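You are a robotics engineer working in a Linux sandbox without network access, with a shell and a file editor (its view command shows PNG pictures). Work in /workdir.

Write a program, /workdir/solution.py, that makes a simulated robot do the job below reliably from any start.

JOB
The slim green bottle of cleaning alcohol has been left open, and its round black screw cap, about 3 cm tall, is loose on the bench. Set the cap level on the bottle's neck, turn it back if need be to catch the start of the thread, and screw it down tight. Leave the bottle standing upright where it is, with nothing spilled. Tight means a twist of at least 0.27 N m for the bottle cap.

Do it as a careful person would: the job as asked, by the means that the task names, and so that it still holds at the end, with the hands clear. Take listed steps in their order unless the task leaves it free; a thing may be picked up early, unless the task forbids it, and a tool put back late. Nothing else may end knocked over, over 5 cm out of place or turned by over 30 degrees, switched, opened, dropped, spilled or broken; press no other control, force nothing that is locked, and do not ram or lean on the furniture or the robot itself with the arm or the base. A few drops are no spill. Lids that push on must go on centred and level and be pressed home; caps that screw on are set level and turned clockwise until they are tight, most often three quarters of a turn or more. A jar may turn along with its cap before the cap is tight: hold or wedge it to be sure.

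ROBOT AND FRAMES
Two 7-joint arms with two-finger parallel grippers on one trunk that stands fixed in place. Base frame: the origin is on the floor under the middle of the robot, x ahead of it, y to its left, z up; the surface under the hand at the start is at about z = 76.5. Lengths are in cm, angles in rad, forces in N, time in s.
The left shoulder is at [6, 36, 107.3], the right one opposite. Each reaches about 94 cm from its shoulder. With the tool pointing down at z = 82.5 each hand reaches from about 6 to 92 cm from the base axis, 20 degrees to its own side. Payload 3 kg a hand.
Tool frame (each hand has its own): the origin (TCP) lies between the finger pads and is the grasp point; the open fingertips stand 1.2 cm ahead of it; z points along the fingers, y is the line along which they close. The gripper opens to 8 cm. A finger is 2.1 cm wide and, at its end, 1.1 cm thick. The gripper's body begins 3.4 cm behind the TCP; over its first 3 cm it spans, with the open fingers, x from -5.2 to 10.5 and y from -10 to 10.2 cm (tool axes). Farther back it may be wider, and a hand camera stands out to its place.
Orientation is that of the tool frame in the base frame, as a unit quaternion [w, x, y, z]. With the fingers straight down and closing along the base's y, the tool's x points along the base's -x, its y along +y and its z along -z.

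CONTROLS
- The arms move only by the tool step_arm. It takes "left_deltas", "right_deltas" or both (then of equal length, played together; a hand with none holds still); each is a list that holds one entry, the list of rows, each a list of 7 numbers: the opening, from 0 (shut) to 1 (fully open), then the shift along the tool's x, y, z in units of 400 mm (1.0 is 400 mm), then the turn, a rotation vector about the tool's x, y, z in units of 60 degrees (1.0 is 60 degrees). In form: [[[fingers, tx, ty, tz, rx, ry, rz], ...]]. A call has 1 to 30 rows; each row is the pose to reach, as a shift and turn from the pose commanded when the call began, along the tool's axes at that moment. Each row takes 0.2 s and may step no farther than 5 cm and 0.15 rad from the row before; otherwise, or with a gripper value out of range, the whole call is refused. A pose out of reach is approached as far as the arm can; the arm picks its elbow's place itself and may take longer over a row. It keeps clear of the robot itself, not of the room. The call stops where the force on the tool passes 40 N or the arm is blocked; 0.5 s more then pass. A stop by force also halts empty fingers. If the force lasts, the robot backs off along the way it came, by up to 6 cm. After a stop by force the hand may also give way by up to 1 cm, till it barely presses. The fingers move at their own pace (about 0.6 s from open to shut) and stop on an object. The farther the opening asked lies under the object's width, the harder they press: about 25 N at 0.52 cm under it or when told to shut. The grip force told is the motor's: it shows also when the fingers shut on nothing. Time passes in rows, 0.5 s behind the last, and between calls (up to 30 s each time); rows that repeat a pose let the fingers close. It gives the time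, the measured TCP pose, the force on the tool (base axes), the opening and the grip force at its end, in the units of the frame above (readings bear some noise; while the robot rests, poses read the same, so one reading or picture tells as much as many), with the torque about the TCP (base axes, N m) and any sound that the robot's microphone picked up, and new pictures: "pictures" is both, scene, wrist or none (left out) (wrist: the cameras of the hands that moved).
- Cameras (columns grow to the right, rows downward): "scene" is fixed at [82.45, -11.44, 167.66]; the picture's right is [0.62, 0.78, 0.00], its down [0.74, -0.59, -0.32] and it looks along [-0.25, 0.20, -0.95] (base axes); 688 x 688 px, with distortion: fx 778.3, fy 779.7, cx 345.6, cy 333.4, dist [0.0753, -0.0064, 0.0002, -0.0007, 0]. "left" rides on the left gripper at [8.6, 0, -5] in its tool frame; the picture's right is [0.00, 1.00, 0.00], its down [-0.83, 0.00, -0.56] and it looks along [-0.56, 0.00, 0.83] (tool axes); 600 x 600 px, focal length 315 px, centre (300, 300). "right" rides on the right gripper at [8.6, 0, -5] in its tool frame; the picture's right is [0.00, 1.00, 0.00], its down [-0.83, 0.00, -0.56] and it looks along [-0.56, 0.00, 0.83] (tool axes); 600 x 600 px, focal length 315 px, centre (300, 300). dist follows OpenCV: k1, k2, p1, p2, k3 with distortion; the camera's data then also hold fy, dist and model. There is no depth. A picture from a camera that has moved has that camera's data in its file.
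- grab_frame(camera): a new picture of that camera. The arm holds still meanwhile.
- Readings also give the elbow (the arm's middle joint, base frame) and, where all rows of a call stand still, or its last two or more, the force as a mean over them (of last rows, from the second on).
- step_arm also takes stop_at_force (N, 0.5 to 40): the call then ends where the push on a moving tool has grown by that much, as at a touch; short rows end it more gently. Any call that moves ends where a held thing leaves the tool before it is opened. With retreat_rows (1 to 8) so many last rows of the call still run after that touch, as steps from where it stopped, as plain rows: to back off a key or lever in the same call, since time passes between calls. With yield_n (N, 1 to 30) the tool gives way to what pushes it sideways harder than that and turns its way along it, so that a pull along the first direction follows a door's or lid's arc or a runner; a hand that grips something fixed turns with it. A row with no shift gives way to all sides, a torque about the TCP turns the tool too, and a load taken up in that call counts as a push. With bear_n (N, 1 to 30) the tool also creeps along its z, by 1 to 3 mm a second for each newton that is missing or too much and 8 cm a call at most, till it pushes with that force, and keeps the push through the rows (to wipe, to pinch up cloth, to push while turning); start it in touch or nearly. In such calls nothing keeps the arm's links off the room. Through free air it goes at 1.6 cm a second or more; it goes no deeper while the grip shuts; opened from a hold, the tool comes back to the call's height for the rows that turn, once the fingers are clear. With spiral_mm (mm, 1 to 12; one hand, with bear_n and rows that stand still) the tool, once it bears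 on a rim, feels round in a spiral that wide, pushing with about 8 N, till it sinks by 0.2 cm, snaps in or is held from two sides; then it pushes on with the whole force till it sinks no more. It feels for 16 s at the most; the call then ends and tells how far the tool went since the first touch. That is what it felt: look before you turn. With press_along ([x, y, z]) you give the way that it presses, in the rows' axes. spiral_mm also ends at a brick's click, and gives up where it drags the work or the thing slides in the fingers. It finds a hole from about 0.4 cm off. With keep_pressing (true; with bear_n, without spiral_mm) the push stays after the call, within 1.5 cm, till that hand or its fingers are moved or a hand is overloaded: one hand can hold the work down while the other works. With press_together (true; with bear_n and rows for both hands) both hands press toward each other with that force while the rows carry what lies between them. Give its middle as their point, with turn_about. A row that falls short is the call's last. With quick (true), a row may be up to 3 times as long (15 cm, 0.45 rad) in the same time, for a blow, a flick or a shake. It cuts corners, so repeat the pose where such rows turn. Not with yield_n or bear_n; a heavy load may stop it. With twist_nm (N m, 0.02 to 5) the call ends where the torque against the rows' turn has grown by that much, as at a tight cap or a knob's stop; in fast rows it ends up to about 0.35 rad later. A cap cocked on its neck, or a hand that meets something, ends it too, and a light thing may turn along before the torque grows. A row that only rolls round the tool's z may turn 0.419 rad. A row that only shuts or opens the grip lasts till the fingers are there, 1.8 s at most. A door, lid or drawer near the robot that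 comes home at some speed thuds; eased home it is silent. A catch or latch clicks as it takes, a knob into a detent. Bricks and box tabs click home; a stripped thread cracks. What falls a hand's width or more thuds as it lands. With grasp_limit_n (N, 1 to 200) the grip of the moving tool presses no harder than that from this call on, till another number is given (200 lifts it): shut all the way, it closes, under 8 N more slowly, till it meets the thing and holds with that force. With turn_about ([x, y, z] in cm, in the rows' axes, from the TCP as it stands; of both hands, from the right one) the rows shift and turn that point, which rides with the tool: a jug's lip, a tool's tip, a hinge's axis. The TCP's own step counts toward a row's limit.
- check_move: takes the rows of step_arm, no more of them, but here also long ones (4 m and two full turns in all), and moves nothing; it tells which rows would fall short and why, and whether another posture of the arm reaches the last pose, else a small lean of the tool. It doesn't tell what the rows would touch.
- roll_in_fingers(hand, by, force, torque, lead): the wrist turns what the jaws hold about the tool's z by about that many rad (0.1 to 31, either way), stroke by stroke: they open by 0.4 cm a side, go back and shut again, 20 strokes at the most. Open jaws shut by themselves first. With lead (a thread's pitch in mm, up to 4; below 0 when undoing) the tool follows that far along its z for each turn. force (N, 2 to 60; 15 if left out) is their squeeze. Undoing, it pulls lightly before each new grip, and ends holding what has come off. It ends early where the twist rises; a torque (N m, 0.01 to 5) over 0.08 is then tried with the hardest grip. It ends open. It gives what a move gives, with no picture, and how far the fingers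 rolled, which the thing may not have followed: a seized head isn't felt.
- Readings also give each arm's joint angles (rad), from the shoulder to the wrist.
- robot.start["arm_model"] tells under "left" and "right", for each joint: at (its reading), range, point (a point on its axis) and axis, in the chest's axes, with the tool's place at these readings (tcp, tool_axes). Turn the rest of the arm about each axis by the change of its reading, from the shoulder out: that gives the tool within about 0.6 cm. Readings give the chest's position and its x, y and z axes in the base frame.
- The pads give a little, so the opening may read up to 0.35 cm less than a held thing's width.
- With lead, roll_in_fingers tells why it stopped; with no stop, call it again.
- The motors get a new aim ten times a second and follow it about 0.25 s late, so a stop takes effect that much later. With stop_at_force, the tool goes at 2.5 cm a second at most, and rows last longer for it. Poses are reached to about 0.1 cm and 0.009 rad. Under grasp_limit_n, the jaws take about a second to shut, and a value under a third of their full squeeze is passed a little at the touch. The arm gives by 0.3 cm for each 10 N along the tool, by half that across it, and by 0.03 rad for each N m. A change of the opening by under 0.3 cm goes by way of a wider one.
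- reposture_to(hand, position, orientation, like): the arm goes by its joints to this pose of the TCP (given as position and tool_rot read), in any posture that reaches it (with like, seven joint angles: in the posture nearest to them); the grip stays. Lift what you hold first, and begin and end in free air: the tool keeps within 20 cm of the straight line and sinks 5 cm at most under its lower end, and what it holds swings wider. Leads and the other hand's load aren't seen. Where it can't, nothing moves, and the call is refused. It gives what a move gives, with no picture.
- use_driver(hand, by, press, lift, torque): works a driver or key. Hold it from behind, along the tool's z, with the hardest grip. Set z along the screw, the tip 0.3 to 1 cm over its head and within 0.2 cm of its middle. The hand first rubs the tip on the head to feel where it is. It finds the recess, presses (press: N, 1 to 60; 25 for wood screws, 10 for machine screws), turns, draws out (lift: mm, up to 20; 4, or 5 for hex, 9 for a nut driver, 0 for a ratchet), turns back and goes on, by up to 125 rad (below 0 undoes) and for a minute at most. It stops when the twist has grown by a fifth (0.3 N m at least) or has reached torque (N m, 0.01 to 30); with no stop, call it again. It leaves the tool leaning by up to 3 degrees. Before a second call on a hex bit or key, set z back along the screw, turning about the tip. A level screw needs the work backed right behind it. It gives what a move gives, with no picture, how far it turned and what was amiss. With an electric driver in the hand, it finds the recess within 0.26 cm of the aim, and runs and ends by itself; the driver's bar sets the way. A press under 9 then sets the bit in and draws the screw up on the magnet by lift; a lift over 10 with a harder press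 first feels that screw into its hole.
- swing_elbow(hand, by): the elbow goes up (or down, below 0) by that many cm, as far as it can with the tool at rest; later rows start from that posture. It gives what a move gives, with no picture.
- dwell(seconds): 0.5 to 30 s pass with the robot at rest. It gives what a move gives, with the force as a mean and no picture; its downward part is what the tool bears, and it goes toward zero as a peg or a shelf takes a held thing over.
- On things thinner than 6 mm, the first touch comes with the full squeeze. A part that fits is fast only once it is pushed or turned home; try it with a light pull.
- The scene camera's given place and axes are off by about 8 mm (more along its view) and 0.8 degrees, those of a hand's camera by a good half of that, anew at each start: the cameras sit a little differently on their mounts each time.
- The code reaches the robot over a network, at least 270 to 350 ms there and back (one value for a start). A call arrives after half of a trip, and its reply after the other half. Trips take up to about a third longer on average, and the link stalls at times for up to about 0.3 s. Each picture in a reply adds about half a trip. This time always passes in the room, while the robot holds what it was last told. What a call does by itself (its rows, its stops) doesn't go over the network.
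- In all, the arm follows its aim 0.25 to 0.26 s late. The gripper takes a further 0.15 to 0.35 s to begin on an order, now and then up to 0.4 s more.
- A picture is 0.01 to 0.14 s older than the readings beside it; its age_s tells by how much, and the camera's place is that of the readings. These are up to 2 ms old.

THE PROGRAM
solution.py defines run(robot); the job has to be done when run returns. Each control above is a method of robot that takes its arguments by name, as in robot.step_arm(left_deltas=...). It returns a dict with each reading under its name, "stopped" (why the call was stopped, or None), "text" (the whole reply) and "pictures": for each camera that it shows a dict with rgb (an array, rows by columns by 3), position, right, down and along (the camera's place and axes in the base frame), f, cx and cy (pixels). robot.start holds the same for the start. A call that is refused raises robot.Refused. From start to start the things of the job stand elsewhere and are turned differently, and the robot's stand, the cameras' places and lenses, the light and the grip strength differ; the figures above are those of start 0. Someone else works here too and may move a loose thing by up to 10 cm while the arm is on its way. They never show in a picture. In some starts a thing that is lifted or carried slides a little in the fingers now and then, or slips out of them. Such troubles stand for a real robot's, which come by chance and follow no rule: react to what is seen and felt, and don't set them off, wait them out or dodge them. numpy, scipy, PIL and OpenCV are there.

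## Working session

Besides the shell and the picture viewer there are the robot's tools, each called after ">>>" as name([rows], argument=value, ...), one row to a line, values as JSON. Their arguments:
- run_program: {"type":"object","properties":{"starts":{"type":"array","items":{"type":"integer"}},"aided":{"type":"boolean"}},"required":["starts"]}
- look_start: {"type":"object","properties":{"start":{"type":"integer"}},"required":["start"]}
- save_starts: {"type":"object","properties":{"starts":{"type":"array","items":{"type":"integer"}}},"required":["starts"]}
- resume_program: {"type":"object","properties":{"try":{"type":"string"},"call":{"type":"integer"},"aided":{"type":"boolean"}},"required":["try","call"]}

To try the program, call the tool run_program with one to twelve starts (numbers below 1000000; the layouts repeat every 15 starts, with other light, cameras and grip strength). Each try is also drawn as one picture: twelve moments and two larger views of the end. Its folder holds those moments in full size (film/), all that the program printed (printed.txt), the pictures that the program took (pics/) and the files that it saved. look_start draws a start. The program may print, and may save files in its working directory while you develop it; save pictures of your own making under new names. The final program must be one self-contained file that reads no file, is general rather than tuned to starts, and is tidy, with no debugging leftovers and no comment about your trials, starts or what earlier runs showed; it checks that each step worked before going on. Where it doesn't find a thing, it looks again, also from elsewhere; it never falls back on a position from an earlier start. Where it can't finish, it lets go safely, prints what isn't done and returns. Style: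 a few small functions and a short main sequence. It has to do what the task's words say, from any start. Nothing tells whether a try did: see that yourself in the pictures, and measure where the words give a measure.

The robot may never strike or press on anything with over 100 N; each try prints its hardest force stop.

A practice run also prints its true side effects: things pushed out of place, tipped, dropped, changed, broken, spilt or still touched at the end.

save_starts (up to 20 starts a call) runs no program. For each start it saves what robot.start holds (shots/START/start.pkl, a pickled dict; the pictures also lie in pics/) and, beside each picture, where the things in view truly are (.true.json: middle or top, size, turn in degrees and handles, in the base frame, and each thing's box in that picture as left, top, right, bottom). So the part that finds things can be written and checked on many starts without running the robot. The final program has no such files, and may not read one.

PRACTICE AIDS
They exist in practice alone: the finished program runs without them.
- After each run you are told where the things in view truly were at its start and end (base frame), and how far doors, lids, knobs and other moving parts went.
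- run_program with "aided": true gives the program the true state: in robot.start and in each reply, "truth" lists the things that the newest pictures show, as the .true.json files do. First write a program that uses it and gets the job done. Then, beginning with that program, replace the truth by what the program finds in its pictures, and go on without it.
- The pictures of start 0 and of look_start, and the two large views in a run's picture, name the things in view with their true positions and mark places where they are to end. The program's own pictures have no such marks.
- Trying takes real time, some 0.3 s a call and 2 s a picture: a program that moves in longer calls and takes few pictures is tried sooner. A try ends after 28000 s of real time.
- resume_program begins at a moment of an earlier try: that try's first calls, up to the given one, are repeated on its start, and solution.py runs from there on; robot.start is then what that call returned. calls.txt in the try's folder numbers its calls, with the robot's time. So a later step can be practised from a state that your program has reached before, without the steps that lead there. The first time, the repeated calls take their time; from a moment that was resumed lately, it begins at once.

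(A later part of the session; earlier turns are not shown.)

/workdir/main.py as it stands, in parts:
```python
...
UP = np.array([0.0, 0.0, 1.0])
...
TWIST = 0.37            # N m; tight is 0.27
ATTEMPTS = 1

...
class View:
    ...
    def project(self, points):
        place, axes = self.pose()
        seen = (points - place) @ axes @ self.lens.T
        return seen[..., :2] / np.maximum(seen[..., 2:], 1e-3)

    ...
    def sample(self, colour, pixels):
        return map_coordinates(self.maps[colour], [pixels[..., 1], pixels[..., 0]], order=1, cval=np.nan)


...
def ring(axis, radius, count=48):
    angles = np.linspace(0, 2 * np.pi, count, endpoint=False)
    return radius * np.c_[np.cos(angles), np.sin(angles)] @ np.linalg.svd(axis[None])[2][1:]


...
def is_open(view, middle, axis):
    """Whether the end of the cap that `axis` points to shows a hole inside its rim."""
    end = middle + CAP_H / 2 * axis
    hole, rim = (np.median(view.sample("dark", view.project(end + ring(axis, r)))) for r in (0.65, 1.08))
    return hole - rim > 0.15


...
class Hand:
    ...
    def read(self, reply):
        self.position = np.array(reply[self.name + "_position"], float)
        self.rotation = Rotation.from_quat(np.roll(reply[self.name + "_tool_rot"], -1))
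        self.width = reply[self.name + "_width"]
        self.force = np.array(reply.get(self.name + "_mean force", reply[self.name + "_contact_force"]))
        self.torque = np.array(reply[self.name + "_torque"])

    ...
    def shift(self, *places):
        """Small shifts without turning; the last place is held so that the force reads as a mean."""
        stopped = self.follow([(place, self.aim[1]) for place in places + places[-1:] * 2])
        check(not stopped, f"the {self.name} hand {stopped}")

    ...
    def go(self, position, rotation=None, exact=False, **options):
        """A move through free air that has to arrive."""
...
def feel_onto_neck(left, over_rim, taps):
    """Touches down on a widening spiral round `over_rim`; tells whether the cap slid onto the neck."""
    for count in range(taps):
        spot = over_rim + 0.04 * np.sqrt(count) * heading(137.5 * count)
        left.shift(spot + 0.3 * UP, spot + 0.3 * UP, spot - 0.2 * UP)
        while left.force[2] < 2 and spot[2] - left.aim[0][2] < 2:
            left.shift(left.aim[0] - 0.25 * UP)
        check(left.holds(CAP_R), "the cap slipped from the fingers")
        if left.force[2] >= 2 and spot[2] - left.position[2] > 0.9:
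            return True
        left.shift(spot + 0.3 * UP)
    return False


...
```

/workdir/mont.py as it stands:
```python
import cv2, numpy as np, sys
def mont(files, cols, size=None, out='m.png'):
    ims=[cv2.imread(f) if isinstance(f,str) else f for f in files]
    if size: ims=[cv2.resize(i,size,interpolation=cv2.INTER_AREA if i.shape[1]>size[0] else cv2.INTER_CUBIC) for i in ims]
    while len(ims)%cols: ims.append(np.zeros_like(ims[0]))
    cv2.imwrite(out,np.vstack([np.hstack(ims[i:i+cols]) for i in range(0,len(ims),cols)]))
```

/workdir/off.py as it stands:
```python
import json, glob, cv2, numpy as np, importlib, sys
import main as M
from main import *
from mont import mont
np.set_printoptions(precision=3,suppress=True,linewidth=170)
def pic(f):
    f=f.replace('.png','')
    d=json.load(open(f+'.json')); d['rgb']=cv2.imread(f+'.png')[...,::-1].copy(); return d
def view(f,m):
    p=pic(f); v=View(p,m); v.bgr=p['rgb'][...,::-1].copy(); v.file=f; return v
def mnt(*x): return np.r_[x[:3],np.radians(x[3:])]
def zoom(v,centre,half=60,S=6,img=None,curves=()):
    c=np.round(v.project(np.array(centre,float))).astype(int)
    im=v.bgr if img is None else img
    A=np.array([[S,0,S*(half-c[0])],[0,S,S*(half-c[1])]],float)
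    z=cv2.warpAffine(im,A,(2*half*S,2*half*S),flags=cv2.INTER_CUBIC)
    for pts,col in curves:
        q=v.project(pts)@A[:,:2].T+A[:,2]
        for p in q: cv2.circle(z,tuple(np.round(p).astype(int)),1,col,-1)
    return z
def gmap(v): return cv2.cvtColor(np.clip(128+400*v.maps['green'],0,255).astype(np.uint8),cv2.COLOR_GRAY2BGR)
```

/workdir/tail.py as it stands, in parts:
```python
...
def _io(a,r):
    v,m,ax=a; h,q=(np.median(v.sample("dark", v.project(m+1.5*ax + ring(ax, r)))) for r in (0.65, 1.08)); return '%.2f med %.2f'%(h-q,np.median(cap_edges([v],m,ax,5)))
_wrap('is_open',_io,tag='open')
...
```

```bash
cd /workdir && grep -n "" runs/022_start4/log.txt | sed -n '22,47p' | cut -c1-120;  grep -n "" runs/022_start8/log.txt | sed -n '40,62p' | cut -c1-120; sed -n '50,56p' runs/022_start4/calls.txt | cut -c1-700
```

```text
22:46.6 l [62.24 19.15 99.08] [-187.  -35.   -0.] w8.0 g0.0 F[0.2 0.  0.9] T[ 0.02 -0.04  0.01] J[ 0.1  0.1  0.1  2.4 -0
23:48.5 l [ 61.91  19.3  107.92] [-186.  -35.    0.] w8.0 g0.1 F[ 0.  -1.1  0. ] T[ 0.01 -0.04  0.02] J[ 0.1 -0.1  0.1  
24:## calibrate [-0.05  0.34  0.14] [0.64 0.12 0.06]
25:## shows_cap [57.01 14.96 76.28]  1.82
26:54.8 l [61.94 19.36 99.01] [-186.  -35.    0.] w4.78 g0.2 F[0.  0.4 0.1] T[ 0.02  0.   -0.01] J[ 0.1  0.1  0.1  2.4 -
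27:56.3 l [57.12 14.9  99.08] [-192.  -35.    0.] w4.78 g0.0 F[-0.2  0.  -0.6] T[ 0.03 -0.02  0.03] J[ 0.1  0.   0.1  2.
28:58.4 l [57.04 14.79 82.23] [-192.  -35.    0.] w4.78 g0.1 F[ 0.6 -0.6  0.5] T[0.02 0.02 0.  ] J[ 0.1  0.5  0.2  2.2 -
29:## is_open 0.13 med 2.10
30:61.8 l [57.12 15.09 77.24] [-192.  -35.    0.] w4.78 g0.1 F[ 0.2  0.2 -0.2] T[ 0.01 -0.02 -0.01] J[ 0.   0.6  0.3  2.
31:63.2 l [57.11 14.95 77.15] [-192.  -35.    0.] w4.78 g0.1 F[-0.06 -0.51 -0.07] T[0.   0.03 0.02] J[ 0.   0.6  0.3  2.
32:65.2 l [57.04 14.9  77.14] [-192.  -35.    0.] w2.41 g29.5 F[ 0.    0.1  -0.19] T[ 0.03  0.   -0.01] J[ 0.   0.6  0.3
33:67.4 l [57.09 15.07 96.86] [-192.  -35.    0.] w2.41 g30.4 F[0.9 0.6 0.4] T[-0.02  0.03 -0.04] J[ 0.2  0.1  0.   2.4 
34:70.0 r [ 63.62 -21.92 101.07] [56. 10.  0.] w8.01 g0.0 F[ 0.   0.1 -0.3] T[ 0.02  0.02 -0.01] J[-0.4  0.2  0.7  2.1  
35:72.0 r [ 61.77 -24.22  98.86] [50. 45. -0.] w8.01 g0.0 F[-0.8  0.7  0.4] T[ 0.   -0.03  0.  ] J[-0.6  0.1  0.8  2.3  
36:76.8 r [ 61.62 -24.48  89.12] [51. 45. -0.] w8.01 g0.0 F[ 0.2 -0.2  1.2] T[-0.02 -0.04 -0.01] J[-0.6  0.4  0.8  2.3  
37:## fit_bottle [ 71.22 -12.71  91.5 ] 2.00
38:## fit_bottle [ 71.26 -12.74  91.74] 0.96
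39:80.4 l [ 67.21 -10.58  97.23] [-209.  -35.   -0.] w2.41 g29.6 F[-0.7  0.5  0.2] T[-0.03 -0.02  0.03] J[ 0.3  0.6  0.3
40:## fit_bottle_from_above [ 71.32 -12.74   2.05] 1.54
41:82.3 l [ 71.38 -12.81  96.91] [-209.  -35.   -0.] w2.41 g30.2 F[0.  0.2 0.9] T[ 0.02  0.01 -0.01] J[ 0.4  0.8  0.4  1
42:83.3 l [ 71.3  -12.73  95.52] [-209.  -35.   -0.] w2.41 g30.1 F[-0.3  0.5  0.4] T[-0.02 -0.02  0.03] J[ 0.4  0.8  0.3
43:84.8 l [ 71.32 -12.72  95.54] [-209.  -35.   -0.] w2.41 g29.9 F[ 0.2  -0.07 -0.17] T[0.02 0.04 0.01] J[ 0.4  0.8  0.3
44:## fit_held_cap [ 0.15  1.98 -0.01] 2.38
45:## fit_bottle [ 71.24 -12.69  91.5 ] 2.01
46:87.5 l [ 71.27 -12.97  93.58] [-209.  -35.   -0.] w2.41 g29.5 F[ 0.04 -0.07  4.17] T[ 0.06  0.   -0.01] J[ 0.4  0.8  
47:88.9 l [ 71.34 -12.92  93.8 ] [-209.  -35.   -0.] w2.41 g29.9 F[ 0.39 -0.19 -0.39] T[0.   0.   0.03] J[ 0.4  0.8  0.3
40:## fit_bottle_from_above [81.8  -2.65  2.08] 1.48
41:83.5 l [81.81 -2.62 96.89] [-199.  -35.   -0.] w2.41 g25.3 F[ 0.1 -0.4  0.6] T[ 0.04 -0.05  0.03] J[ 0.3  0.9  0.3  1
42:84.6 l [81.82 -2.6  95.46] [-199.  -35.   -0.] w2.41 g25.4 F[ 0.2 -0.1  0.2] T[ 0.02  0.02 -0.01] J[ 0.3  0.9  0.3  1
43:86.0 l [81.8  -2.75 95.27] [-199.  -35.   -0.] w2.41 g25.1 F[-0.17  0.   -0.09] T[ 0.04 -0.02 -0.02] J[ 0.3  0.9  0.3
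44:## fit_held_cap [ 0.    2.03 -0.02] 2.39
45:## fit_bottle [81.9  -2.69 91.5 ] 1.94
46:88.8 l [81.87 -2.76 93.24] [-199.  -35.   -0.] w2.41 g24.7 F[-0.08  0.63 -0.02] T[0.05 0.01 0.  ] J[ 0.3  0.9  0.3  1
47:90.3 l [81.86 -2.78 93.01] [-199.  -35.   -0.] w2.41 g25.1 F[-0.11 -0.25 -0.16] T[-0.02  0.    0.02] J[ 0.3  0.9  0.3
48:91.7 l [81.89 -2.74 92.75] [-199.  -35.   -0.] w2.41 g25.3 F[-0.26 -0.03 -0.49] T[0.02 0.01 0.02] J[ 0.3  0.9  0.3  1
49:93.1 l [81.89 -2.75 92.52] [-199.  -35.   -0.] w2.41 g25.0 F[ 0.2  -0.2  -0.14] T[-0.01 -0.01 -0.01] J[ 0.3  0.9  0.3
50:94.5 l [81.87 -2.73 92.29] [-199.  -35.   -0.] w2.41 g25.1 F[-0.14  0.06  0.83] T[ 0.01  0.02 -0.04] J[ 0.3  0.9  0.3
51:96.0 l [81.88 -2.72 92.29] [-199.  -35.   -0.] w2.41 g24.8 F[0.21 0.73 4.94] T[-0.02  0.07  0.  ] J[ 0.3  0.9  0.3  1
52:97.6 l [81.86 -2.73 92.28] [-199.  -35.   -0.] w5.02 g0.0 F[-0.36 -0.09  0.23] T[ 0.   -0.03  0.01] J[ 0.3  0.9  0.3 
53:99.1 l [81.74 -2.81 99.18] [-199.  -35.   -0.] w5.02 g0.0 F[ 0.1 -0.8 -0.2] T[0.03 0.01 0.01] J[ 0.2  0.8  0.3  1.2 -
54:101.2 r [ 73.29 -14.73  99.96] [54. 45. -0.] w7.99 g0.1 F[-0.5 -0.3 -0.5] T[ 0.04  0.02 -0.03] J[-0.6  0.6  1.   2.  
55:104.3 r [ 56.18 -36.05 105.34] [0. 0. 0.] w7.99 g0.0 F[ 0.2 -0.1  0.2] T[-0.02  0.   -0.03] J[-0.6 -0.1  0.6  2.3  0.
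56:106.3 l [ 70.97  -3.93 100.12] [-173.  -50.    0.] w5.83 g0.1 F[ 0.3 -0.5  1. ] T[ 0.02  0.   -0.01] J[ 0.7  0.5 -0.2
57:108.5 l [70.91 -3.86 95.25] [-173.  -90.   -0.] w5.83 g0.0 F[0. 0. 1.] T[ 0.   -0.02  0.05] J[ 1.1  0.8 -0.5  1.7 -2.
58:110.1 l [74.79 -3.33 86.44] [-174.  -90.   -0.] w5.83 g0.1 F[-0.6 -0.4 -0.4] T[-0.01  0.02  0.01] J[ 1.   1.  -0.4  1
59:## fit_bottle [81.93 -2.51 91.49] 2.61
60:113.5 l [81.92 -2.55 86.61] [-173.  -90.   -0.] w5.83 g0.0 F[-0.6 -0.3  0.5] T[ 0.   -0.02 -0.01] J[ 0.8  1.2 -0.4  1
61:114.9 l [81.93 -2.55 86.65] [-174.  -90.   -0.] w5.83 g0.0 F[-0.47 -0.05  0.21] T[-0.02 -0.01 -0.01] J[ 0.8  1.2 -0.4
62:116.8 l [81.92 -2.56 86.65] [-174.  -90.   -0.] w4.02 g24.8 F[ 0.14 -0.01  0.1 ] T[ 0.06 -0.01 -0.01] J[ 0.8  1.2 -0.
50 92.2 s step_arm
51 94.0 s step_arm
52 95.5 s step_arm
53 97.3 s step_arm
54 98.7 s step_arm
55 100.5 s step_arm
56 102.0 s step_arm
```

```bash
cd /workdir && ls runs/022_start8/pics/*.png | tail -8 && python - <<'EOF'
from off import *
out=[]
for run,L,R,t,s in (('022_start8',mnt(-0.11,-0.15,0.15,.04,.14,-.15),mnt(0,.15,-.62,-.15,.02,.37),[81.8,-2.66,91.5],[81.93,-2.51,91.49]),('022_start4',mnt(-0.05,0.34,0.14,.64,.12,.06),mnt(-.11,.02,.77,.27,.31,.07),[71.32,-12.74,91.5],[71.29,-12.59,91.49])):
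    f=sorted(glob.glob(f'runs/{run}/pics/*.png')); t=np.array(t); s=np.array(s)
    cv=lambda m,col:[(m+1.6*UP+ring(UP,1.25),col),(m-1.4*UP+ring(UP,1.25),col),(m-4.5*UP+ring(UP,2.0),col),(m-9.5*UP+ring(UP,2.0),col)]
    l=view(f[-2],L); r=view(f[-3],R); print(f[-3:])
    out+=[zoom(l,t-3*UP,175,2,curves=cv(t,(0,0,255))+cv(s,(0,255,255))),zoom(r,t-3*UP,87.5,4,curves=cv(t,(0,0,255))+cv(s,(0,255,255))) if 0 else cv2.resize(zoom(r,t-3*UP,88,4,curves=cv(t,(0,0,255))+cv(s,(0,255,255))),(700,700))]
mont(out,2,None,'v/a.png')
EOF
```

```text
runs/022_start8/pics/035_left.png
runs/022_start8/pics/040_left.png
runs/022_start8/pics/051_right.png
runs/022_start8/pics/053_left.png
runs/022_start8/pics/058_right.png
runs/022_start8/pics/069_right.png
runs/022_start8/pics/077_left.png
runs/022_start8/pics/153_left.png
['runs/022_start8/pics/069_right.png', 'runs/022_start8/pics/077_left.png', 'runs/022_start8/pics/153_left.png']
['runs/022_start4/pics/095_right.png', 'runs/022_start4/pics/102_left.png', 'runs/022_start4/pics/177_left.png']
```

View /workdir/v/a.png

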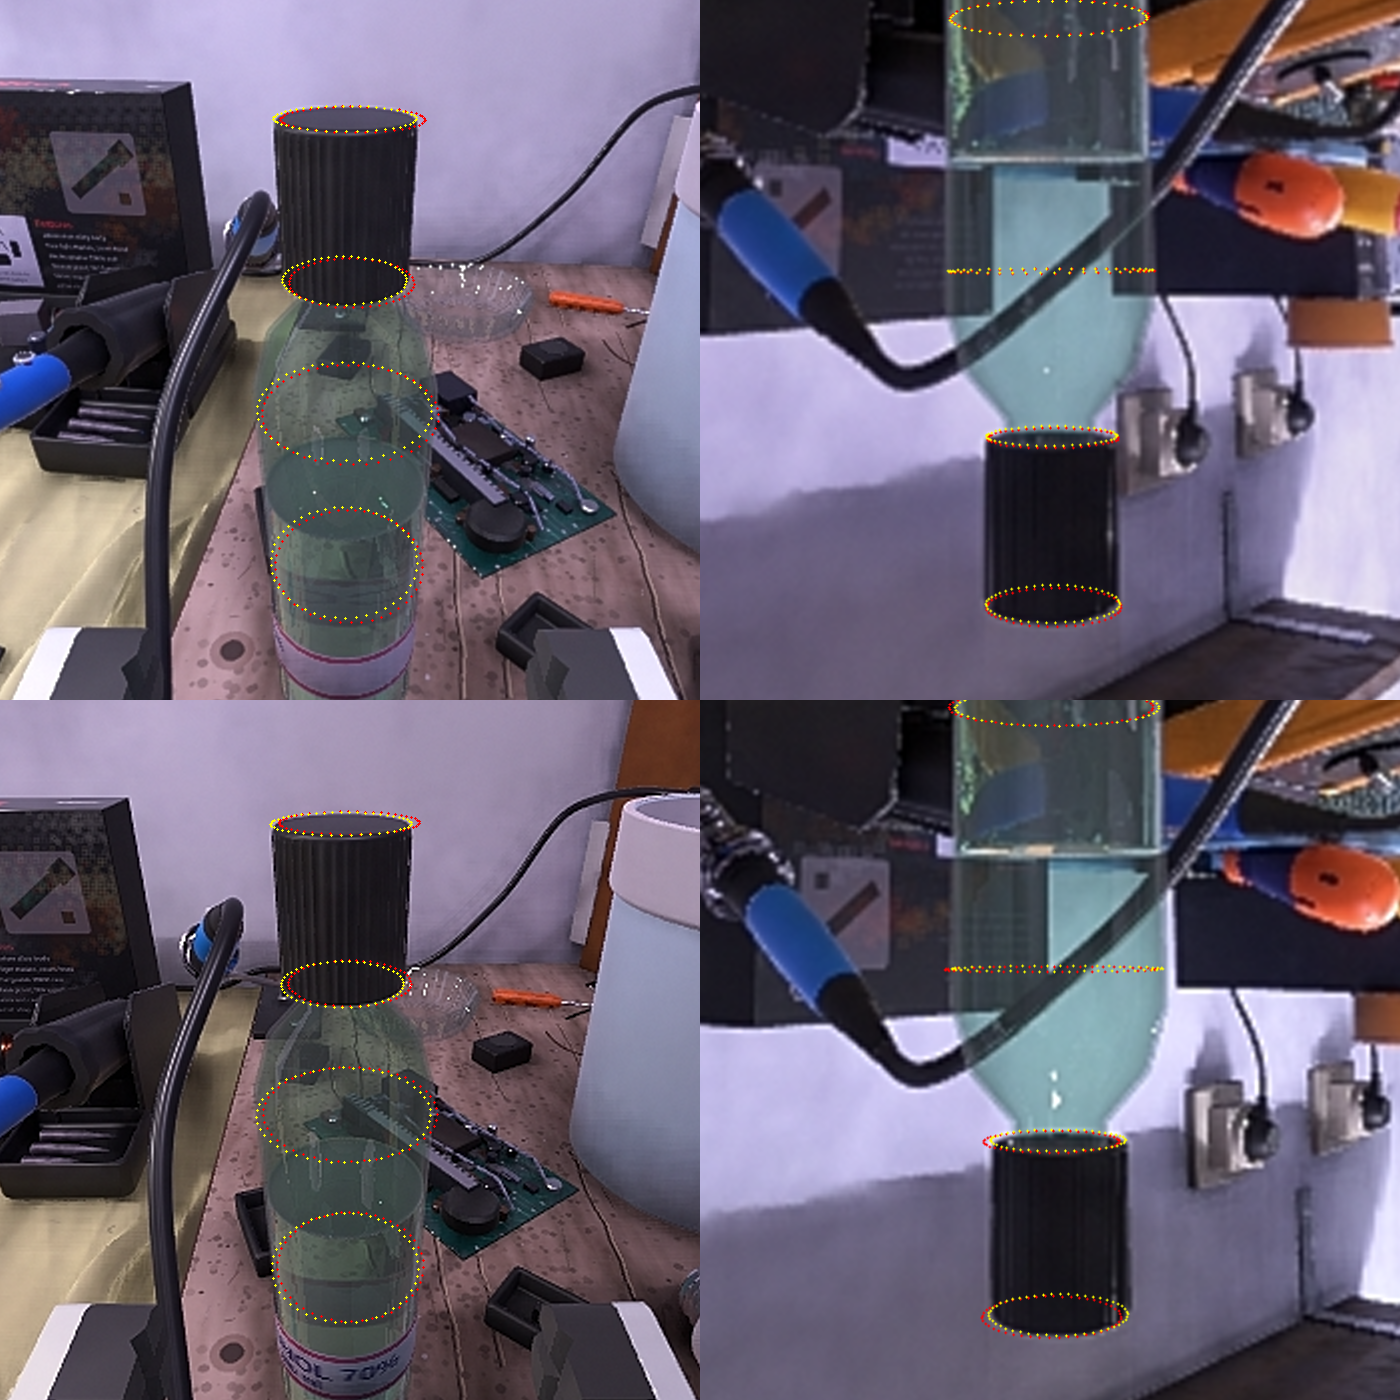

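```bash
cd /workdir && python - <<'EOF'
s=open('main.py').read()
s=s.replace('''    for count in range(taps):
        spot''','''    left.go(over_rim + 0.4 * UP)
    for count in range(taps):
        spot''').replace('''        left.shift(spot + 0.3 * UP)
    return False''','''        left.go(spot + 0.3 * UP)
    return False''')
s=s.replace('''    hole, rim = (np.median(view.sample("dark", view.project(end + ring(axis, r)))) for r in (0.65, 1.08))
    return hole - rim > 0.15''','''    hole, rim = (view.sample("dark", view.project(end + ring(axis, radius))) for radius in (0.75, 1.08))
    return np.median(hole - rim) > 0.15''').replace("ATTEMPTS = 1","ATTEMPTS = 6")
open('main.py','w').write(s)
s=open('tail.py').read()
s=s.replace('''h,q=(np.median(v.sample("dark", v.project(m+1.5*ax + ring(ax, r)))) for r in (0.65, 1.08))''','''h,q=(v.sample("dark", v.project(m+1.5*ax + ring(ax, r))) for r in (0.75, 1.08))''').replace("%(h-q,np","%(np.median(h-q),np")
open('tail.py','w').write(s)
EOF
cat main.py tail.py > solution.py && python -c "import solution"
```

```text
(no output)
```

>>> run_program(starts=[0,1,2,3,5,6])

```text
start 0: the program ran to its end; ended at 515 s after 292 calls; force stops 0; side effects: none; picture: runs/023_start0/film.png
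truly, at the start (base frame, cm): alcohol bottle middle [81.4, -8.3, 84.0], turned 169.0 degrees; short stand iron plug middle [58.7, -28.0, 80.1], turned 90.0 degrees; iron strip switch middle [58.6, -22.5, 78.1], turned to -12.0 degrees (shut -12.0, open 12.0); worn green sponge middle [71.8, -16.2, 78.0]; spring stand iron cord middle [72.1, -24.8, 78.0]; spring stand iron plug middle [58.7, -34.0, 80.1], turned 90.0 degrees; spare led board middle [77.0, -20.1, 79.3], turned -93.0 degrees; short stand iron cord middle [73.1, -26.3, 77.1]; flux brush middle [74.1, -28.9, 77.0], turned -85.0 degrees; spare led bulb middle [80.9, -20.3, 78.4], turned -93.0 degrees; teal sponge middle [74.7, -8.6, 78.3]; red test probe middle [64.4, 34.6, 75.5], turned 97.0 degrees; spare bulb diffuser middle [79.5, -28.0, 78.3], turned -90.0 degrees; red probe lead middle [60.5, 36.2, 75.3]; tweezer leaf middle [58.2, 25.9, 75.4], turned to -0.0 degrees (shut 0.0, open 4.0); tweezers middle [57.9, 27.2, 75.5], turned 76.0 degrees
truly, at the end (base frame, cm): alcohol bottle middle [81.0, -7.1, 84.0], turned 171.0 degrees; spring stand iron plug middle [58.7, -34.0, 80.1], turned 90.0 degrees; short stand iron plug middle [58.7, -28.0, 80.1], turned 90.0 degrees; driver chip middle [58.3, 38.0, 75.1], turned -50.0 degrees; red probe lead middle [60.5, 36.2, 75.3]; iron strip switch middle [58.6, -22.5, 78.1], turned to -12.0 degrees (shut -12.0, open 12.0); red test probe middle [64.4, 34.6, 75.5], turned 97.0 degrees; tweezers middle [57.9, 27.2, 75.5], turned 76.0 degrees; tweezer leaf middle [58.2, 25.9, 75.4], turned to -0.0 degrees (shut 0.0, open 4.0); faulty led board middle [68.7, 46.2, 77.8], turned -104.0 degrees; amber screwdriver middle [71.4, 39.3, 75.7], turned -151.0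 degrees; black probe lead middle [64.7, 46.9, 75.4]; thread seal tape spool middle [71.1, 32.0, 76.3], turned -90.0 degrees; red probe plug middle [64.5, 47.4, 75.4], turned -98.0 degrees; spring stand iron cord middle [72.1, -24.8, 78.0]; red tester clip middle [63.4, 50.2, 75.5], turned -98.0 degrees
truly, parts that move: iron strip switch turns from -12 (shut) to 12 (open) degrees: -12 at the start, -12 to -12 on the way, -12 at the end; tweezer leaf turns from 0 (shut) to 4 (open) degrees: -0 at the start, -0 to -0 on the way, -0 at the end; spring stand iron heat wheel turns from 0 (shut) to 270 (open) degrees: 162 at the start, 162 to 162 on the way, 162 at the end; short stand iron heat wheel turns from 0 (shut) to 270 (open) degrees: 162 at the start, 162 to 162 on the way, 162 at the end; pump release button slides from 0 (shut) to 3 (open) mm: -0 at the start, -0 to -0 on the way, -0 at the end; pump plunger slides from 0 (shut) to 40 (open) mm: 38 at the start, 38 to 38 on the way, 38 at the end; multimeter dial turns from 0 (shut) to 345 (open) degrees: 345 at the start, 345 to 345 on the way, 345 at the end
Trouble: the bottle does not stand upright with its cap on.
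The cap is on and tight, with a twist of 0.40 N m.
cal [ 0.12 -0.18  0.22] [-0.06 -0.35  0.38] | B [81.47 -8.3  91.45] 1.55 | B [81.47 -8.3  91.51] 2.00 | B [81.49 -8.31 91.58] 1.07 | cal [ 0.48 -0.24  0.09] [-0.6  -0.15  0.05] | cap [67.01 19.96 76.31]  1.59 | open -0.09 med 1.98 | B [81.43 -8.26 91.49] 2.01 | B [81.44 -8.28 91.75] 1.06 | top [81.4  -8.29  2.04] 1.42 | held [0.02 2.12 0.01] 2.39 | B [81.41 -8.3  91.49] 2.00 | taps: calls 10 offset [-0.05 -0.03 -1.27] | B [81.36 -8.32 91.47] 2.77 | turn 150 deg, max free 5, last 0 1 -2 0 0 -2 6 1 1 5 | turn 115 deg, max free 3, last 9 -2 3 1 18 16 24 33 39 43 | B [81.27 -7.96 91.1 ] 0.58 | B [81.07 -7.07 92.67] 0.93 | B [81.01 -7.02 90.01] 1.84 | B [81.   -7.01 91.23] 2.63 | B [80.91 -7.13 91.18] 2.33 | turn 10 deg, max free 0, last 43 | turn -350 deg, max free 2, last 1 -2 0 1 0 -1 0 0 0 -3 | turn 229 deg, max free 4, last 2 4 -1 4 -4 8 25 29 37 43 | B [81.14 -7.08 91.15] 2.44
maxF 5 grip 25.8 []

start 1: the program ran to its end; ended at 238 s after 130 calls; force stops 0; side effects: none; picture: runs/023_start1/film.png
truly, at the start (base frame, cm): alcohol bottle middle [71.6, -1.8, 84.0], turned 178.0 degrees; bottle cap middle [57.0, 25.0, 76.5], turned -90.0 degrees; tweezer leaf middle [48.2, 30.9, 75.4], turned to -0.0 degrees (shut 0.0, open 4.0); tweezers middle [47.9, 32.2, 75.5], turned 76.0 degrees; red test probe middle [54.4, 39.6, 75.5], turned 97.0 degrees; thread seal tape spool middle [61.1, 37.0, 76.3], turned -90.0 degrees; red probe lead middle [50.5, 41.2, 75.3]; bridge rectifier middle [61.2, 31.0, 75.2], turned -98.0 degrees; amber screwdriver middle [61.4, 44.3, 75.7], turned -151.0 degrees; driver chip middle [48.3, 43.0, 75.1], turned -50.0 degrees; desoldering pump middle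 [60.7, 17.5, 76.3], turned -173.0 degrees; faulty led board middle [58.7, 51.2, 77.8], turned -104.0 degrees; pump release button middle [64.6, 17.9, 77.5], slid to -0.0 (shut 0.0, open 0.3); faulty led bulb middle [62.5, 50.2, 76.9], turned -104.0 degrees; pump plunger middle [66.3, 18.1, 76.6], slid to 3.8 (shut 0.0, open 4.0); black probe lead middle [54.7, 51.9, 75.4]
truly, at the end (base frame, cm): alcohol bottle middle [71.6, -2.5, 84.0], turned 178.0 degrees; spring stand iron plug middle [48.7, -29.0, 80.1], turned 90.0 degrees; short stand iron plug middle [48.7, -23.0, 80.1], turned 90.0 degrees; thread seal tape spool middle [61.1, 37.0, 76.3], turned -90.0 degrees; red test probe middle [54.4, 39.6, 75.5], turned 97.0 degrees; amber screwdriver middle [61.4, 44.3, 75.7], turned -151.0 degrees; bridge rectifier middle [61.2, 31.0, 75.2], turned -98.0 degrees; red probe lead middle [50.5, 41.2, 75.3]; tweezer leaf middle [48.2, 30.9, 75.4], turned to -0.0 degrees (shut 0.0, open 4.0); tweezers middle [47.9, 32.2, 75.5], turned 76.0 degrees; faulty led board middle [58.7, 51.2, 77.8], turned -104.0 degrees; flux brush middle [64.1, -23.9, 77.0], turned -85.0 degrees; driver chip middle [48.3, 43.0, 75.1], turned -50.0 degrees; spring stand iron cord middle [62.1, -19.7, 78.0]; faulty led bulb middle [62.5, 50.2, 76.9], turned -104.0 degrees; short stand iron cord middle [63.1, -21.3, 77.1]
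truly, parts that move: tweezer leaf turns from 0 (shut) to 4 (open) degrees: -0 at the start, -0 to -0 on the way, -0 at the end; pump release button slides from 0 (shut) to 3 (open) mm: -0 at the start, -0 to -0 on the way, -0 at the end; pump plunger slides from 0 (shut) to 40 (open) mm: 38 at the start, 38 to 38 on the way, 38 at the end; spring stand iron heat wheel turns from 0 (shut) to 270 (open) degrees: 162 at the start, 162 to 162 on the way, 162 at the end; short stand iron heat wheel turns from 0 (shut) to 270 (open) degrees: 162 at the start, 162 to 162 on the way, 162 at the end; iron strip switch turns from -12 (shut) to 12 (open) degrees: -12 at the start, -12 to -12 on the way, -12 at the end; multimeter dial turns from 0 (shut) to 345 (open) degrees: 345 at the start, 345 to 345 on the way, 345 at the end; multimeter power button slides from 0 (shut) to 2 (open) mm: -0 at the start, -0 to -0 on the way, -0 at the end
The cap is on and tight, with a twist of 0.43 N m.
cal [-0.01 -0.2  -0.47] [ 0.24 -0.    0.38] | B [71.71 -1.82 91.59] 1.43 | B [71.68 -1.8  91.46] 2.14 | B [71.64 -1.77 90.11] 1.86 | cal [0.23 0.37 1.38] [ 0.22 -0.15 -0.1 ] | cap [57.05 25.02 76.37]  1.62 | open -0.04 med 1.82 | B [71.69 -1.8  91.42] 2.09 | B [71.64 -1.77 90.11] 1.79 | top [71.62 -1.8   2.06] 1.53 | held [-0.09  2.12 -0.01] 2.19 | B [71.68 -1.82 91.45] 2.05 | taps: calls 9 offset [ 0.03  0.   -1.2 ] | B [71.67 -1.65 91.47] 2.63 | turn 150 deg, max free 6, last 1 5 4 5 6 4 0 3 6 2 | turn 115 deg, max free 1, last 4 4 1 -2 17 24 31 29 42 44 | B [71.85 -2.47 91.16] 2.67
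maxF 6 grip 43.6 []

start 2: the program ran to its end; ended at 239 s after 133 calls; force stops 0; side effects: none; picture: runs/023_start2/film.png
truly, at the start (base frame, cm): alcohol bottle middle [71.5, -6.6, 84.0], turned 35.0 degrees; spare led board middle [67.0, -20.1, 79.3], turned -93.0 degrees; spring stand iron cord middle [62.1, -24.8, 78.0]; bottle cap middle [57.0, 20.0, 76.5], turned -90.0 degrees; short stand iron plug middle [48.7, -28.0, 80.1], turned 90.0 degrees; worn green sponge middle [61.8, -16.2, 78.0]; spare bulb diffuser middle [69.5, -28.0, 78.3], turned -90.0 degrees; short stand iron cord middle [63.1, -26.3, 77.1]; spare led bulb middle [70.9, -20.3, 78.4], turned -93.0 degrees; flux brush middle [64.1, -28.9, 77.0], turned -85.0 degrees; thread seal tape spool middle [61.1, 32.0, 76.3], turned -90.0 degrees; bridge rectifier middle [61.2, 26.0, 75.2], turned -98.0 degrees; spring stand iron plug middle [48.7, -34.0, 80.1], turned 90.0 degrees; tweezer leaf middle [48.2, 25.9, 75.4], turned to -0.0 degrees (shut 0.0, open 4.0); tweezers middle [47.9, 27.2, 75.5], turned 76.0 degrees; red test probe middle [54.4, 34.6, 75.5], turned 97.0 degrees
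truly, at the end (base frame, cm): alcohol bottle middle [71.5, -6.6, 84.0], turned 31.0 degrees; spring stand iron plug middle [48.7, -34.0, 80.1], turned 90.0 degrees; short stand iron plug middle [48.7, -28.0, 80.1], turned 90.0 degrees; faulty led board middle [58.7, 46.2, 77.8], turned -104.0 degrees; thread seal tape spool middle [61.1, 32.0, 76.3], turned -90.0 degrees; amber screwdriver middle [61.4, 39.3, 75.7], turned -151.0 degrees; red test probe middle [54.4, 34.6, 75.5], turned 97.0 degrees; spring stand iron cord middle [62.1, -24.7, 78.0]; faulty led bulb middle [62.5, 45.2, 76.9], turned -104.0 degrees; flux brush middle [64.1, -28.9, 77.0], turned -85.0 degrees; red probe lead middle [50.5, 36.2, 75.3]; short stand iron cord middle [63.1, -26.3, 77.1]; driver chip middle [48.3, 38.0, 75.1], turned -50.0 degrees; spare bulb diffuser middle [69.5, -28.0, 78.3], turned -90.0 degrees; iron strip switch middle [48.6, -22.5, 78.1], turned to -12.0 degrees (shut -12.0, open 12.0); black probe lead middle [54.7, 46.9, 75.4]
truly, parts that move: tweezer leaf turns from 0 (shut) to 4 (open) degrees: -0 at the start, -0 to -0 on the way, -0 at the end; spring stand iron heat wheel turns from 0 (shut) to 270 (open) degrees: 162 at the start, 162 to 162 on the way, 162 at the end; short stand iron heat wheel turns from 0 (shut) to 270 (open) degrees: 162 at the start, 162 to 162 on the way, 162 at the end; iron strip switch turns from -12 (shut) to 12 (open) degrees: -12 at the start, -12 to -12 on the way, -12 at the end; pump release button slides from 0 (shut) to 3 (open) mm: -0 at the start, -0 to -0 on the way, -0 at the end; multimeter dial turns from 0 (shut) to 345 (open) degrees: 345 at the start, 345 to 345 on the way, 345 at the end; pump plunger slides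 from 0 (shut) to 40 (open) mm: 38 at the start, 38 to 38 on the way, 38 at the end; multimeter power button slides from 0 (shut) to 2 (open) mm: -0 at the start, -0 to -0 on the way, -0 at the end
The cap is on and tight, with a twist of 0.40 N m.
cal [-0.34  0.24 -0.44] [ 0.11  0.03 -0.49] | B [71.48 -6.72 90.52] 1.35 | B [71.5  -6.73 91.4 ] 2.07 | B [71.44 -6.69 90.13] 1.61 | cal [ 0.27  0.29 -0.82] [-0.02  0.09  0.01] | cap [57.04 19.99 76.19]  1.49 | open -0.11 med 1.97 | B [71.5  -6.73 91.47] 2.07 | B [71.48 -6.72 90.13] 1.75 | top [71.56 -6.59  2.04] 1.53 | held [-0.09  2.02 -0.03] 2.26 | B [71.59 -6.6  91.5 ] 2.04 | taps: calls 11 offset [-0.03 -0.05 -1.29] | B [71.6  -6.54 91.47] 2.66 | turn 150 deg, max free 4, last 5 2 -2 3 1 0 -1 3 1 -2 | turn 118 deg, max free 6, last 1 3 3 23 20 27 28 33 36 44 | B [71.83 -6.55 91.08] 2.39
maxF 6 grip 32.6 []

start 3: the program ran to its end; ended at 237 s after 129 calls; force stops 0; side effects: none; picture: runs/023_start3/film.png
truly, at the start (base frame, cm): alcohol bottle middle [76.8, -1.8, 84.0], turned -109.0 degrees; short stand iron plug middle [53.7, -23.0, 80.1], turned 90.0 degrees; iron strip switch middle [53.6, -17.5, 78.1], turned to -12.0 degrees (shut -12.0, open 12.0); spring stand iron plug middle [53.7, -29.0, 80.1], turned 90.0 degrees; worn green sponge middle [66.8, -11.2, 78.0]; spring stand iron cord middle [67.1, -19.8, 78.0]; spare led board middle [72.0, -15.1, 79.3], turned -93.0 degrees; short stand iron cord middle [68.1, -21.3, 77.1]; teal sponge middle [69.7, -3.6, 78.3]; flux brush middle [69.1, -23.9, 77.0], turned -85.0 degrees; spare led bulb middle [75.9, -15.3, 78.4], turned -93.0 degrees; spare bulb diffuser middle [74.5, -23.0, 78.3], turned -90.0 degrees; empty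 bulb housing middle [60.0, 7.8, 76.9], turned 71.0 degrees; broken plug shell middle [78.5, -9.3, 77.0], turned -40.0 degrees; tweezers middle [52.9, 32.2, 75.5], turned 76.0 degrees; tweezer leaf middle [53.1, 30.9, 75.4], turned to -0.0 degrees (shut 0.0, open 4.0)
truly, at the end (base frame, cm): alcohol bottle middle [76.4, -0.9, 84.0], turned -112.0 degrees; spring stand iron plug middle [53.7, -29.0, 80.1], turned 90.0 degrees; short stand iron plug middle [53.7, -23.0, 80.1], turned 90.0 degrees; red test probe middle [59.4, 39.6, 75.5], turned 97.0 degrees; tweezer leaf middle [53.1, 30.9, 75.4], turned to -0.0 degrees (shut 0.0, open 4.0); tweezers middle [52.9, 32.2, 75.5], turned 76.0 degrees; red probe lead middle [55.5, 41.2, 75.3]; thread seal tape spool middle [66.1, 37.0, 76.3], turned -90.0 degrees; driver chip middle [53.3, 43.0, 75.1], turned -50.0 degrees; amber screwdriver middle [66.4, 44.3, 75.7], turned -151.0 degrees; bridge rectifier middle [66.2, 31.0, 75.2], turned -98.0 degrees; faulty led board middle [63.7, 51.2, 77.8], turned -104.0 degrees; iron strip switch middle [53.6, -17.5, 78.1], turned to -12.0 degrees (shut -12.0, open 12.0); flux brush middle [69.1, -23.9, 77.0], turned -85.0 degrees; spring stand iron cord middle [67.1, -19.7, 78.0]; faulty led bulb middle [67.5, 50.2, 76.9], turned -104.0 degrees
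truly, parts that move: iron strip switch turns from -12 (shut) to 12 (open) degrees: -12 at the start, -12 to -12 on the way, -12 at the end; tweezer leaf turns from 0 (shut) to 4 (open) degrees: -0 at the start, -0 to -0 on the way, -0 at the end; spring stand iron heat wheel turns from 0 (shut) to 270 (open) degrees: 162 at the start, 162 to 162 on the way, 162 at the end; pump release button slides from 0 (shut) to 3 (open) mm: -0 at the start, -0 to -0 on the way, -0 at the end; pump plunger slides from 0 (shut) to 40 (open) mm: 38 at the start, 38 to 38 on the way, 38 at the end; short stand iron heat wheel turns from 0 (shut) to 270 (open) degrees: 162 at the start, 162 to 162 on the way, 162 at the end; multimeter dial turns from 0 (shut) to 345 (open) degrees: 345 at the start, 345 to 345 on the way, 345 at the end
The cap is on and tight, with a twist of 0.42 N m.
cal [0.02 0.09 0.  ] [-0.03 -0.19 -0.04] | B [76.76 -1.85 91.55] 1.45 | B [76.73 -1.83 91.4 ] 2.02 | B [76.74 -1.84 90.06] 1.80 | cal [ 0.2 -0.1 -0.2] [ 0.49 -0.17  0.11] | cap [62.02 24.96 76.24]  1.45 | open -0.09 med 1.46 | B [76.74 -1.84 91.43] 2.10 | B [76.78 -1.86 90.06] 1.77 | top [76.83 -1.84  2.05] 1.55 | held [0.09 2.04 0.  ] 2.24 | B [76.77 -1.81 91.45] 2.06 | taps: calls 8 offset [ 0.05  0.08 -1.24] | B [76.82 -1.74 91.48] 2.72 | turn 150 deg, max free 5, last 1 -1 0 -1 0 4 1 0 2 -1 | turn 115 deg, max free 3, last 1 -3 2 4 16 18 25 31 38 47 | B [76.75 -0.87 91.08] 2.53
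maxF 7 grip 29.8 []

start 5: the program ran to its end; ended at 805 s after 299 calls; force stops 0; side effects: none; picture: runs/023_start5/film.png
truly, at the start (base frame, cm): alcohol bottle middle [76.2, -8.1, 84.0], turned 98.0 degrees; short stand iron plug middle [53.7, -28.0, 80.1], turned 90.0 degrees; spring stand iron plug middle [53.7, -34.0, 80.1], turned 90.0 degrees; iron strip switch middle [53.6, -22.5, 78.1], turned to -12.0 degrees (shut -12.0, open 12.0); bottle cap middle [62.0, 20.0, 76.5], turned -90.0 degrees; tweezer leaf middle [53.2, 25.9, 75.4], turned to -0.0 degrees (shut 0.0, open 4.0); tweezers middle [52.9, 27.2, 75.5], turned 76.0 degrees; spring stand iron cord middle [67.1, -24.8, 78.0]; worn green sponge middle [66.8, -16.2, 78.0]; desoldering pump middle [65.7, 12.5, 76.3], turned -173.0 degrees; short stand iron cord middle [68.1, -26.3, 77.1]; spare led board middle [72.0, -20.1, 79.3], turned -93.0 degrees; pump release button middle [69.6, 12.9, 77.5], slid to -0.0 (shut 0.0, open 0.3); empty bulb housing middle [60.0, 2.8, 76.9], turned 71.0 degrees; flux brush middle [69.1, -28.9, 77.0], turned -85.0 degrees; bridge rectifier middle [66.2, 26.0, 75.2], turned -98.0 degrees
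truly, at the end (base frame, cm): alcohol bottle middle [76.2, -8.1, 84.0], turned 98.0 degrees; spring stand iron plug middle [53.7, -34.0, 80.1], turned 90.0 degrees; short stand iron plug middle [53.7, -28.0, 80.1], turned 90.0 degrees; iron strip switch middle [53.6, -22.5, 78.1], turned to -12.0 degrees (shut -12.0, open 12.0); spring stand iron cord middle [67.1, -24.8, 78.0]; flux brush middle [69.1, -28.9, 77.0], turned -85.0 degrees; short stand iron cord middle [68.1, -26.3, 77.1]; faulty led board middle [63.7, 46.2, 77.8], turned -104.0 degrees; thread seal tape spool middle [66.1, 32.0, 76.3], turned -90.0 degrees; amber screwdriver middle [66.4, 39.3, 75.7], turned -151.0 degrees; red test probe middle [59.4, 34.6, 75.5], turned 97.0 degrees; red probe lead middle [55.5, 36.2, 75.3]; faulty led bulb middle [67.5, 45.2, 76.9], turned -104.0 degrees; spare bulb diffuser middle [74.5, -28.0, 78.3], turned -90.0 degrees; driver chip middle [53.3, 38.0, 75.1], turned -50.0 degrees; black probe lead middle [59.7, 46.9, 75.4]
truly, parts that move: iron strip switch turns from -12 (shut) to 12 (open) degrees: -12 at the start, -12 to -12 on the way, -12 at the end; tweezer leaf turns from 0 (shut) to 4 (open) degrees: -0 at the start, -0 to -0 on the way, -0 at the end; pump release button slides from 0 (shut) to 3 (open) mm: -0 at the start, -0 to 1.4 on the way, -0 at the end; spring stand iron heat wheel turns from 0 (shut) to 270 (open) degrees: 162 at the start, 162 to 162 on the way, 162 at the end; short stand iron heat wheel turns from 0 (shut) to 270 (open) degrees: 162 at the start, 162 to 162 on the way, 162 at the end; pump plunger slides from 0 (shut) to 40 (open) mm: 38 at the start, -0 to 38 on the way, -0 at the end; multimeter dial turns from 0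 (shut) to 345 (open) degrees: 345 at the start, 345 to 345 on the way, 345 at the end; multimeter power button slides from 0 (shut) to 2 (open) mm: -0 at the start, -0 to -0 on the way, -0 at the end
.81 74.93] [1.   0.04] 0.22 | cap [62.9  12.17 75.73]  0.02 | cap [63.32 12.35 76.53] [0.99 0.13] 0.03 | cap [63.97 37.62 72.4 ]  0.05 | cap [63.3  37.47 75.19] [0.56 0.83] 0.06 | cap [66.67 12.75 75.7 ]  -0.01 | cap [66.37 12.45 76.17] [0.99 0.12] -0.00 | cap [78.73 38.16 76.06]  -0.08 | cap [77.6  38.74 75.17] [0.23 0.97] 0.05 | B [76.26 -8.03 91.49] 1.42 | B [76.23 -8.01 91.3 ] 1.96 | B [76.26 -8.03 92.08] 0.97 | cap [58.49 -0.79 77.46]  -0.11 | cap [59.56  0.13 78.9 ] [-0.8  0.6] -0.05 | cap [66.15 32.13 75.79]  -0.01 | cap [66.01 31.73 76.44] [0.3  0.96] -0.23 | cap [82.43 -5.38 77.43]  -0.09 | cap [82.98 -4.67 77.22] [0.96 0.27] 0.33 | cap [58.91 11.77 75.03]  0.12 | cap [59.34 11.96 76.11] [1.   0.09] 0.22 | cap [67.72 -4.56 77.13]  0.01 | cap [67.9  -6.06 77.26] [0.89 0.45] -0.15 | cap [72.8  -6.18 77.34]  -0.01 | cap [71.96 -5.65 77.39] [0.98 0.2 ] 0.10 | cap [73.96 13.47 74.99]  -0.15 | cap [74.12 13.8  75.15] [-0.1  1. ] -0.13 | cap [69.37 15.08 76.26]  -0.51 | cap [69.63 14.69 76.13] [ 1.   -0.03] -0.01 | cap [65.04 11.52 75.29]  0.14 | cap [64.28 11.43 76.3 ] [-0.91  0.42] 0.02 | cap [83.85 -4.57 76.09]  -0.12 | cap [82.65 -4.76 77.27] [0.94 0.34] 0.17 | cap [69.   -4.76 76.68]  -0.03 | cap [68.9  -4.73 78.4 ] [ 0.98 -0.21] 0.09 | cap [ 66.7  -13.12  76.12]  -0.05 | cap [ 68.12 -13.85  77.56] [0.96 0.28] 0.11 | cap [ 78.8  -20.67  76.28]  0.07 | cap [ 77.62 -19.    76.97] [-0.72  0.7 ] 0.14 | cap [ 53.61 -22.43  76.64]  -0.22 | cap [ 53.86 -22.75  77.12] [-0.98  0.18] 0.19 | cap [ 78.29 -14.16  76.65]  -0.08 | cap [ 78.73 -14.48  76.54] [0.64 0.77] 0.48 | cap [61.29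 -1.38 74.95]  -0.43 | cap [61.37 -1.19 76.17] [0.77 0.64] -0.19 | cap [89.11 24.94 76.57]  0.09 | cap [88.93 24.79 76.86] [ 0.99 -0.11] 0.38 | cap [66.2  31.92 75.71]  0.13 | cap [66.68 32.2  76.68] [0.87 0.49] -0.07 | cap [58.9  11.81 75.36]  -0.01 | cap [59.31 11.9  76.18] [1.   0.02] 0.49 | cap [74.7  13.32 74.51]  -0.19 | cap [74.43 12.65 74.74] [1.   0.08] 0.44 | cap [62.9  12.22 75.77]  0.02 | cap [63.34 12.35 76.56] [0.99 0.14] 0.01 | cap [64.7  38.43 73.28]  0.09 | cap [62.99 37.9  75.45] [0.88 0.48] 0.05 | cap [66.69 12.68 75.62]  -0.04 | cap [66.38 12.43 76.14] [0.99 0.11] -0.04 | cap [78.42 38.2  76.67]  -0.06 | cap [77.72 38.82 74.99] [0.24 0.97] 0.03
maxF 2 grip 26.3 ['79.2 l [stopped in row 7 (left hand): the held thing left the tool; the commanded pose is now the ', '213.4 l stopped in row 5 (left hand): the force on the tool changed by as much as was asked; the c']

start 6: the program ran to its end; ended at 223 s after 128 calls; force stops 0; side effects: none; picture: runs/023_start6/film.png
truly, at the start (base frame, cm): alcohol bottle middle [76.3, -6.8, 84.0], turned -74.0 degrees; short stand iron plug middle [53.7, -28.0, 80.1], turned 90.0 degrees; iron strip switch middle [53.6, -22.5, 78.1], turned to -12.0 degrees (shut -12.0, open 12.0); spring stand iron plug middle [53.7, -34.0, 80.1], turned 90.0 degrees; worn green sponge middle [66.8, -16.2, 78.0]; tweezers middle [52.9, 27.2, 75.5], turned 76.0 degrees; tweezer leaf middle [53.2, 25.9, 75.4], turned to -0.0 degrees (shut 0.0, open 4.0); spring stand iron cord middle [67.1, -24.8, 78.0]; teal sponge middle [69.7, -8.6, 78.3]; red probe lead middle [55.5, 36.2, 75.3]; bottle cap middle [62.0, 20.0, 76.5], turned -90.0 degrees; driver chip middle [53.3, 38.0, 75.1], turned -50.0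 degrees; red test probe middle [59.4, 34.6, 75.5], turned 97.0 degrees; spare led board middle [72.0, -20.1, 79.3], turned -93.0 degrees; short stand iron cord middle [68.1, -26.3, 77.1]; empty bulb housing middle [60.0, 2.8, 76.9], turned 71.0 degrees
truly, at the end (base frame, cm): alcohol bottle middle [76.1, -6.7, 84.0], turned -74.0 degrees; spring stand iron plug middle [53.7, -34.0, 80.1], turned 90.0 degrees; short stand iron plug middle [53.7, -28.0, 80.1], turned 90.0 degrees; red probe lead middle [55.5, 36.2, 75.3]; red test probe middle [59.4, 34.6, 75.5], turned 97.0 degrees; driver chip middle [53.3, 38.0, 75.1], turned -50.0 degrees; faulty led board middle [63.7, 46.2, 77.8], turned -104.0 degrees; amber screwdriver middle [66.4, 39.3, 75.7], turned -151.0 degrees; thread seal tape spool middle [66.1, 32.0, 76.3], turned -90.0 degrees; iron strip switch middle [53.6, -22.5, 78.1], turned to -12.0 degrees (shut -12.0, open 12.0); tweezer leaf middle [53.2, 25.9, 75.4], turned to -0.0 degrees (shut 0.0, open 4.0); tweezers middle [52.9, 27.2, 75.5], turned 76.0 degrees; faulty led bulb middle [67.5, 45.2, 76.9], turned -104.0 degrees; black probe lead middle [59.7, 46.9, 75.4]; spring stand iron cord middle [67.1, -24.8, 78.0]; red probe plug middle [59.5, 47.4, 75.4], turned -98.0 degrees
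truly, parts that move: iron strip switch turns from -12 (shut) to 12 (open) degrees: -12 at the start, -12 to -12 on the way, -12 at the end; tweezer leaf turns from 0 (shut) to 4 (open) degrees: -0 at the start, -0 to -0 on the way, -0 at the end; spring stand iron heat wheel turns from 0 (shut) to 270 (open) degrees: 162 at the start, 162 to 162 on the way, 162 at the end; short stand iron heat wheel turns from 0 (shut) to 270 (open) degrees: 162 at the start, 162 to 162 on the way, 162 at the end; pump release button slides from 0 (shut) to 3 (open) mm: -0 at the start, -0 to -0 on the way, -0 at the end; pump plunger slides from 0 (shut) to 40 (open) mm: 38 at the start, 38 to 38 on the way, 38 at the end; multimeter dial turns from 0 (shut) to 345 (open) degrees: 345 at the start, 345 to 345 on the way, 345 at the end
The cap is on and tight, with a twist of 0.37 N m.
cal [-0.18  0.32 -1.36] [0.33 0.15 0.31] | B [76.32 -6.82 90.3 ] 1.42 | B [76.33 -6.83 91.46] 2.10 | B [76.36 -6.85 92.34] 0.92 | cal [0.28 0.36 0.23] [ 0.37  0.01 -0.27] | cap [62.03 19.94 76.38]  1.30 | open -0.07 med 2.13 | B [76.31 -6.81 91.36] 2.11 | B [76.32 -6.82 90.14] 1.87 | top [76.27 -6.78  2.03] 1.48 | held [ 0.12  2.04 -0.01] 2.42 | B [76.3  -6.79 91.55] 2.12 | taps: calls 8 offset [-0.12  0.01 -1.29] | B [76.17 -6.78 91.57] 2.44 | turn 150 deg, max free 2, last 1 2 -2 0 3 0 1 0 2 0 | turn 112 deg, max free 5, last 0 1 0 0 3 20 23 30 35 40 | B [76.37 -6.66 91.  ] 2.41
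maxF 6 grip 38.8 []
```

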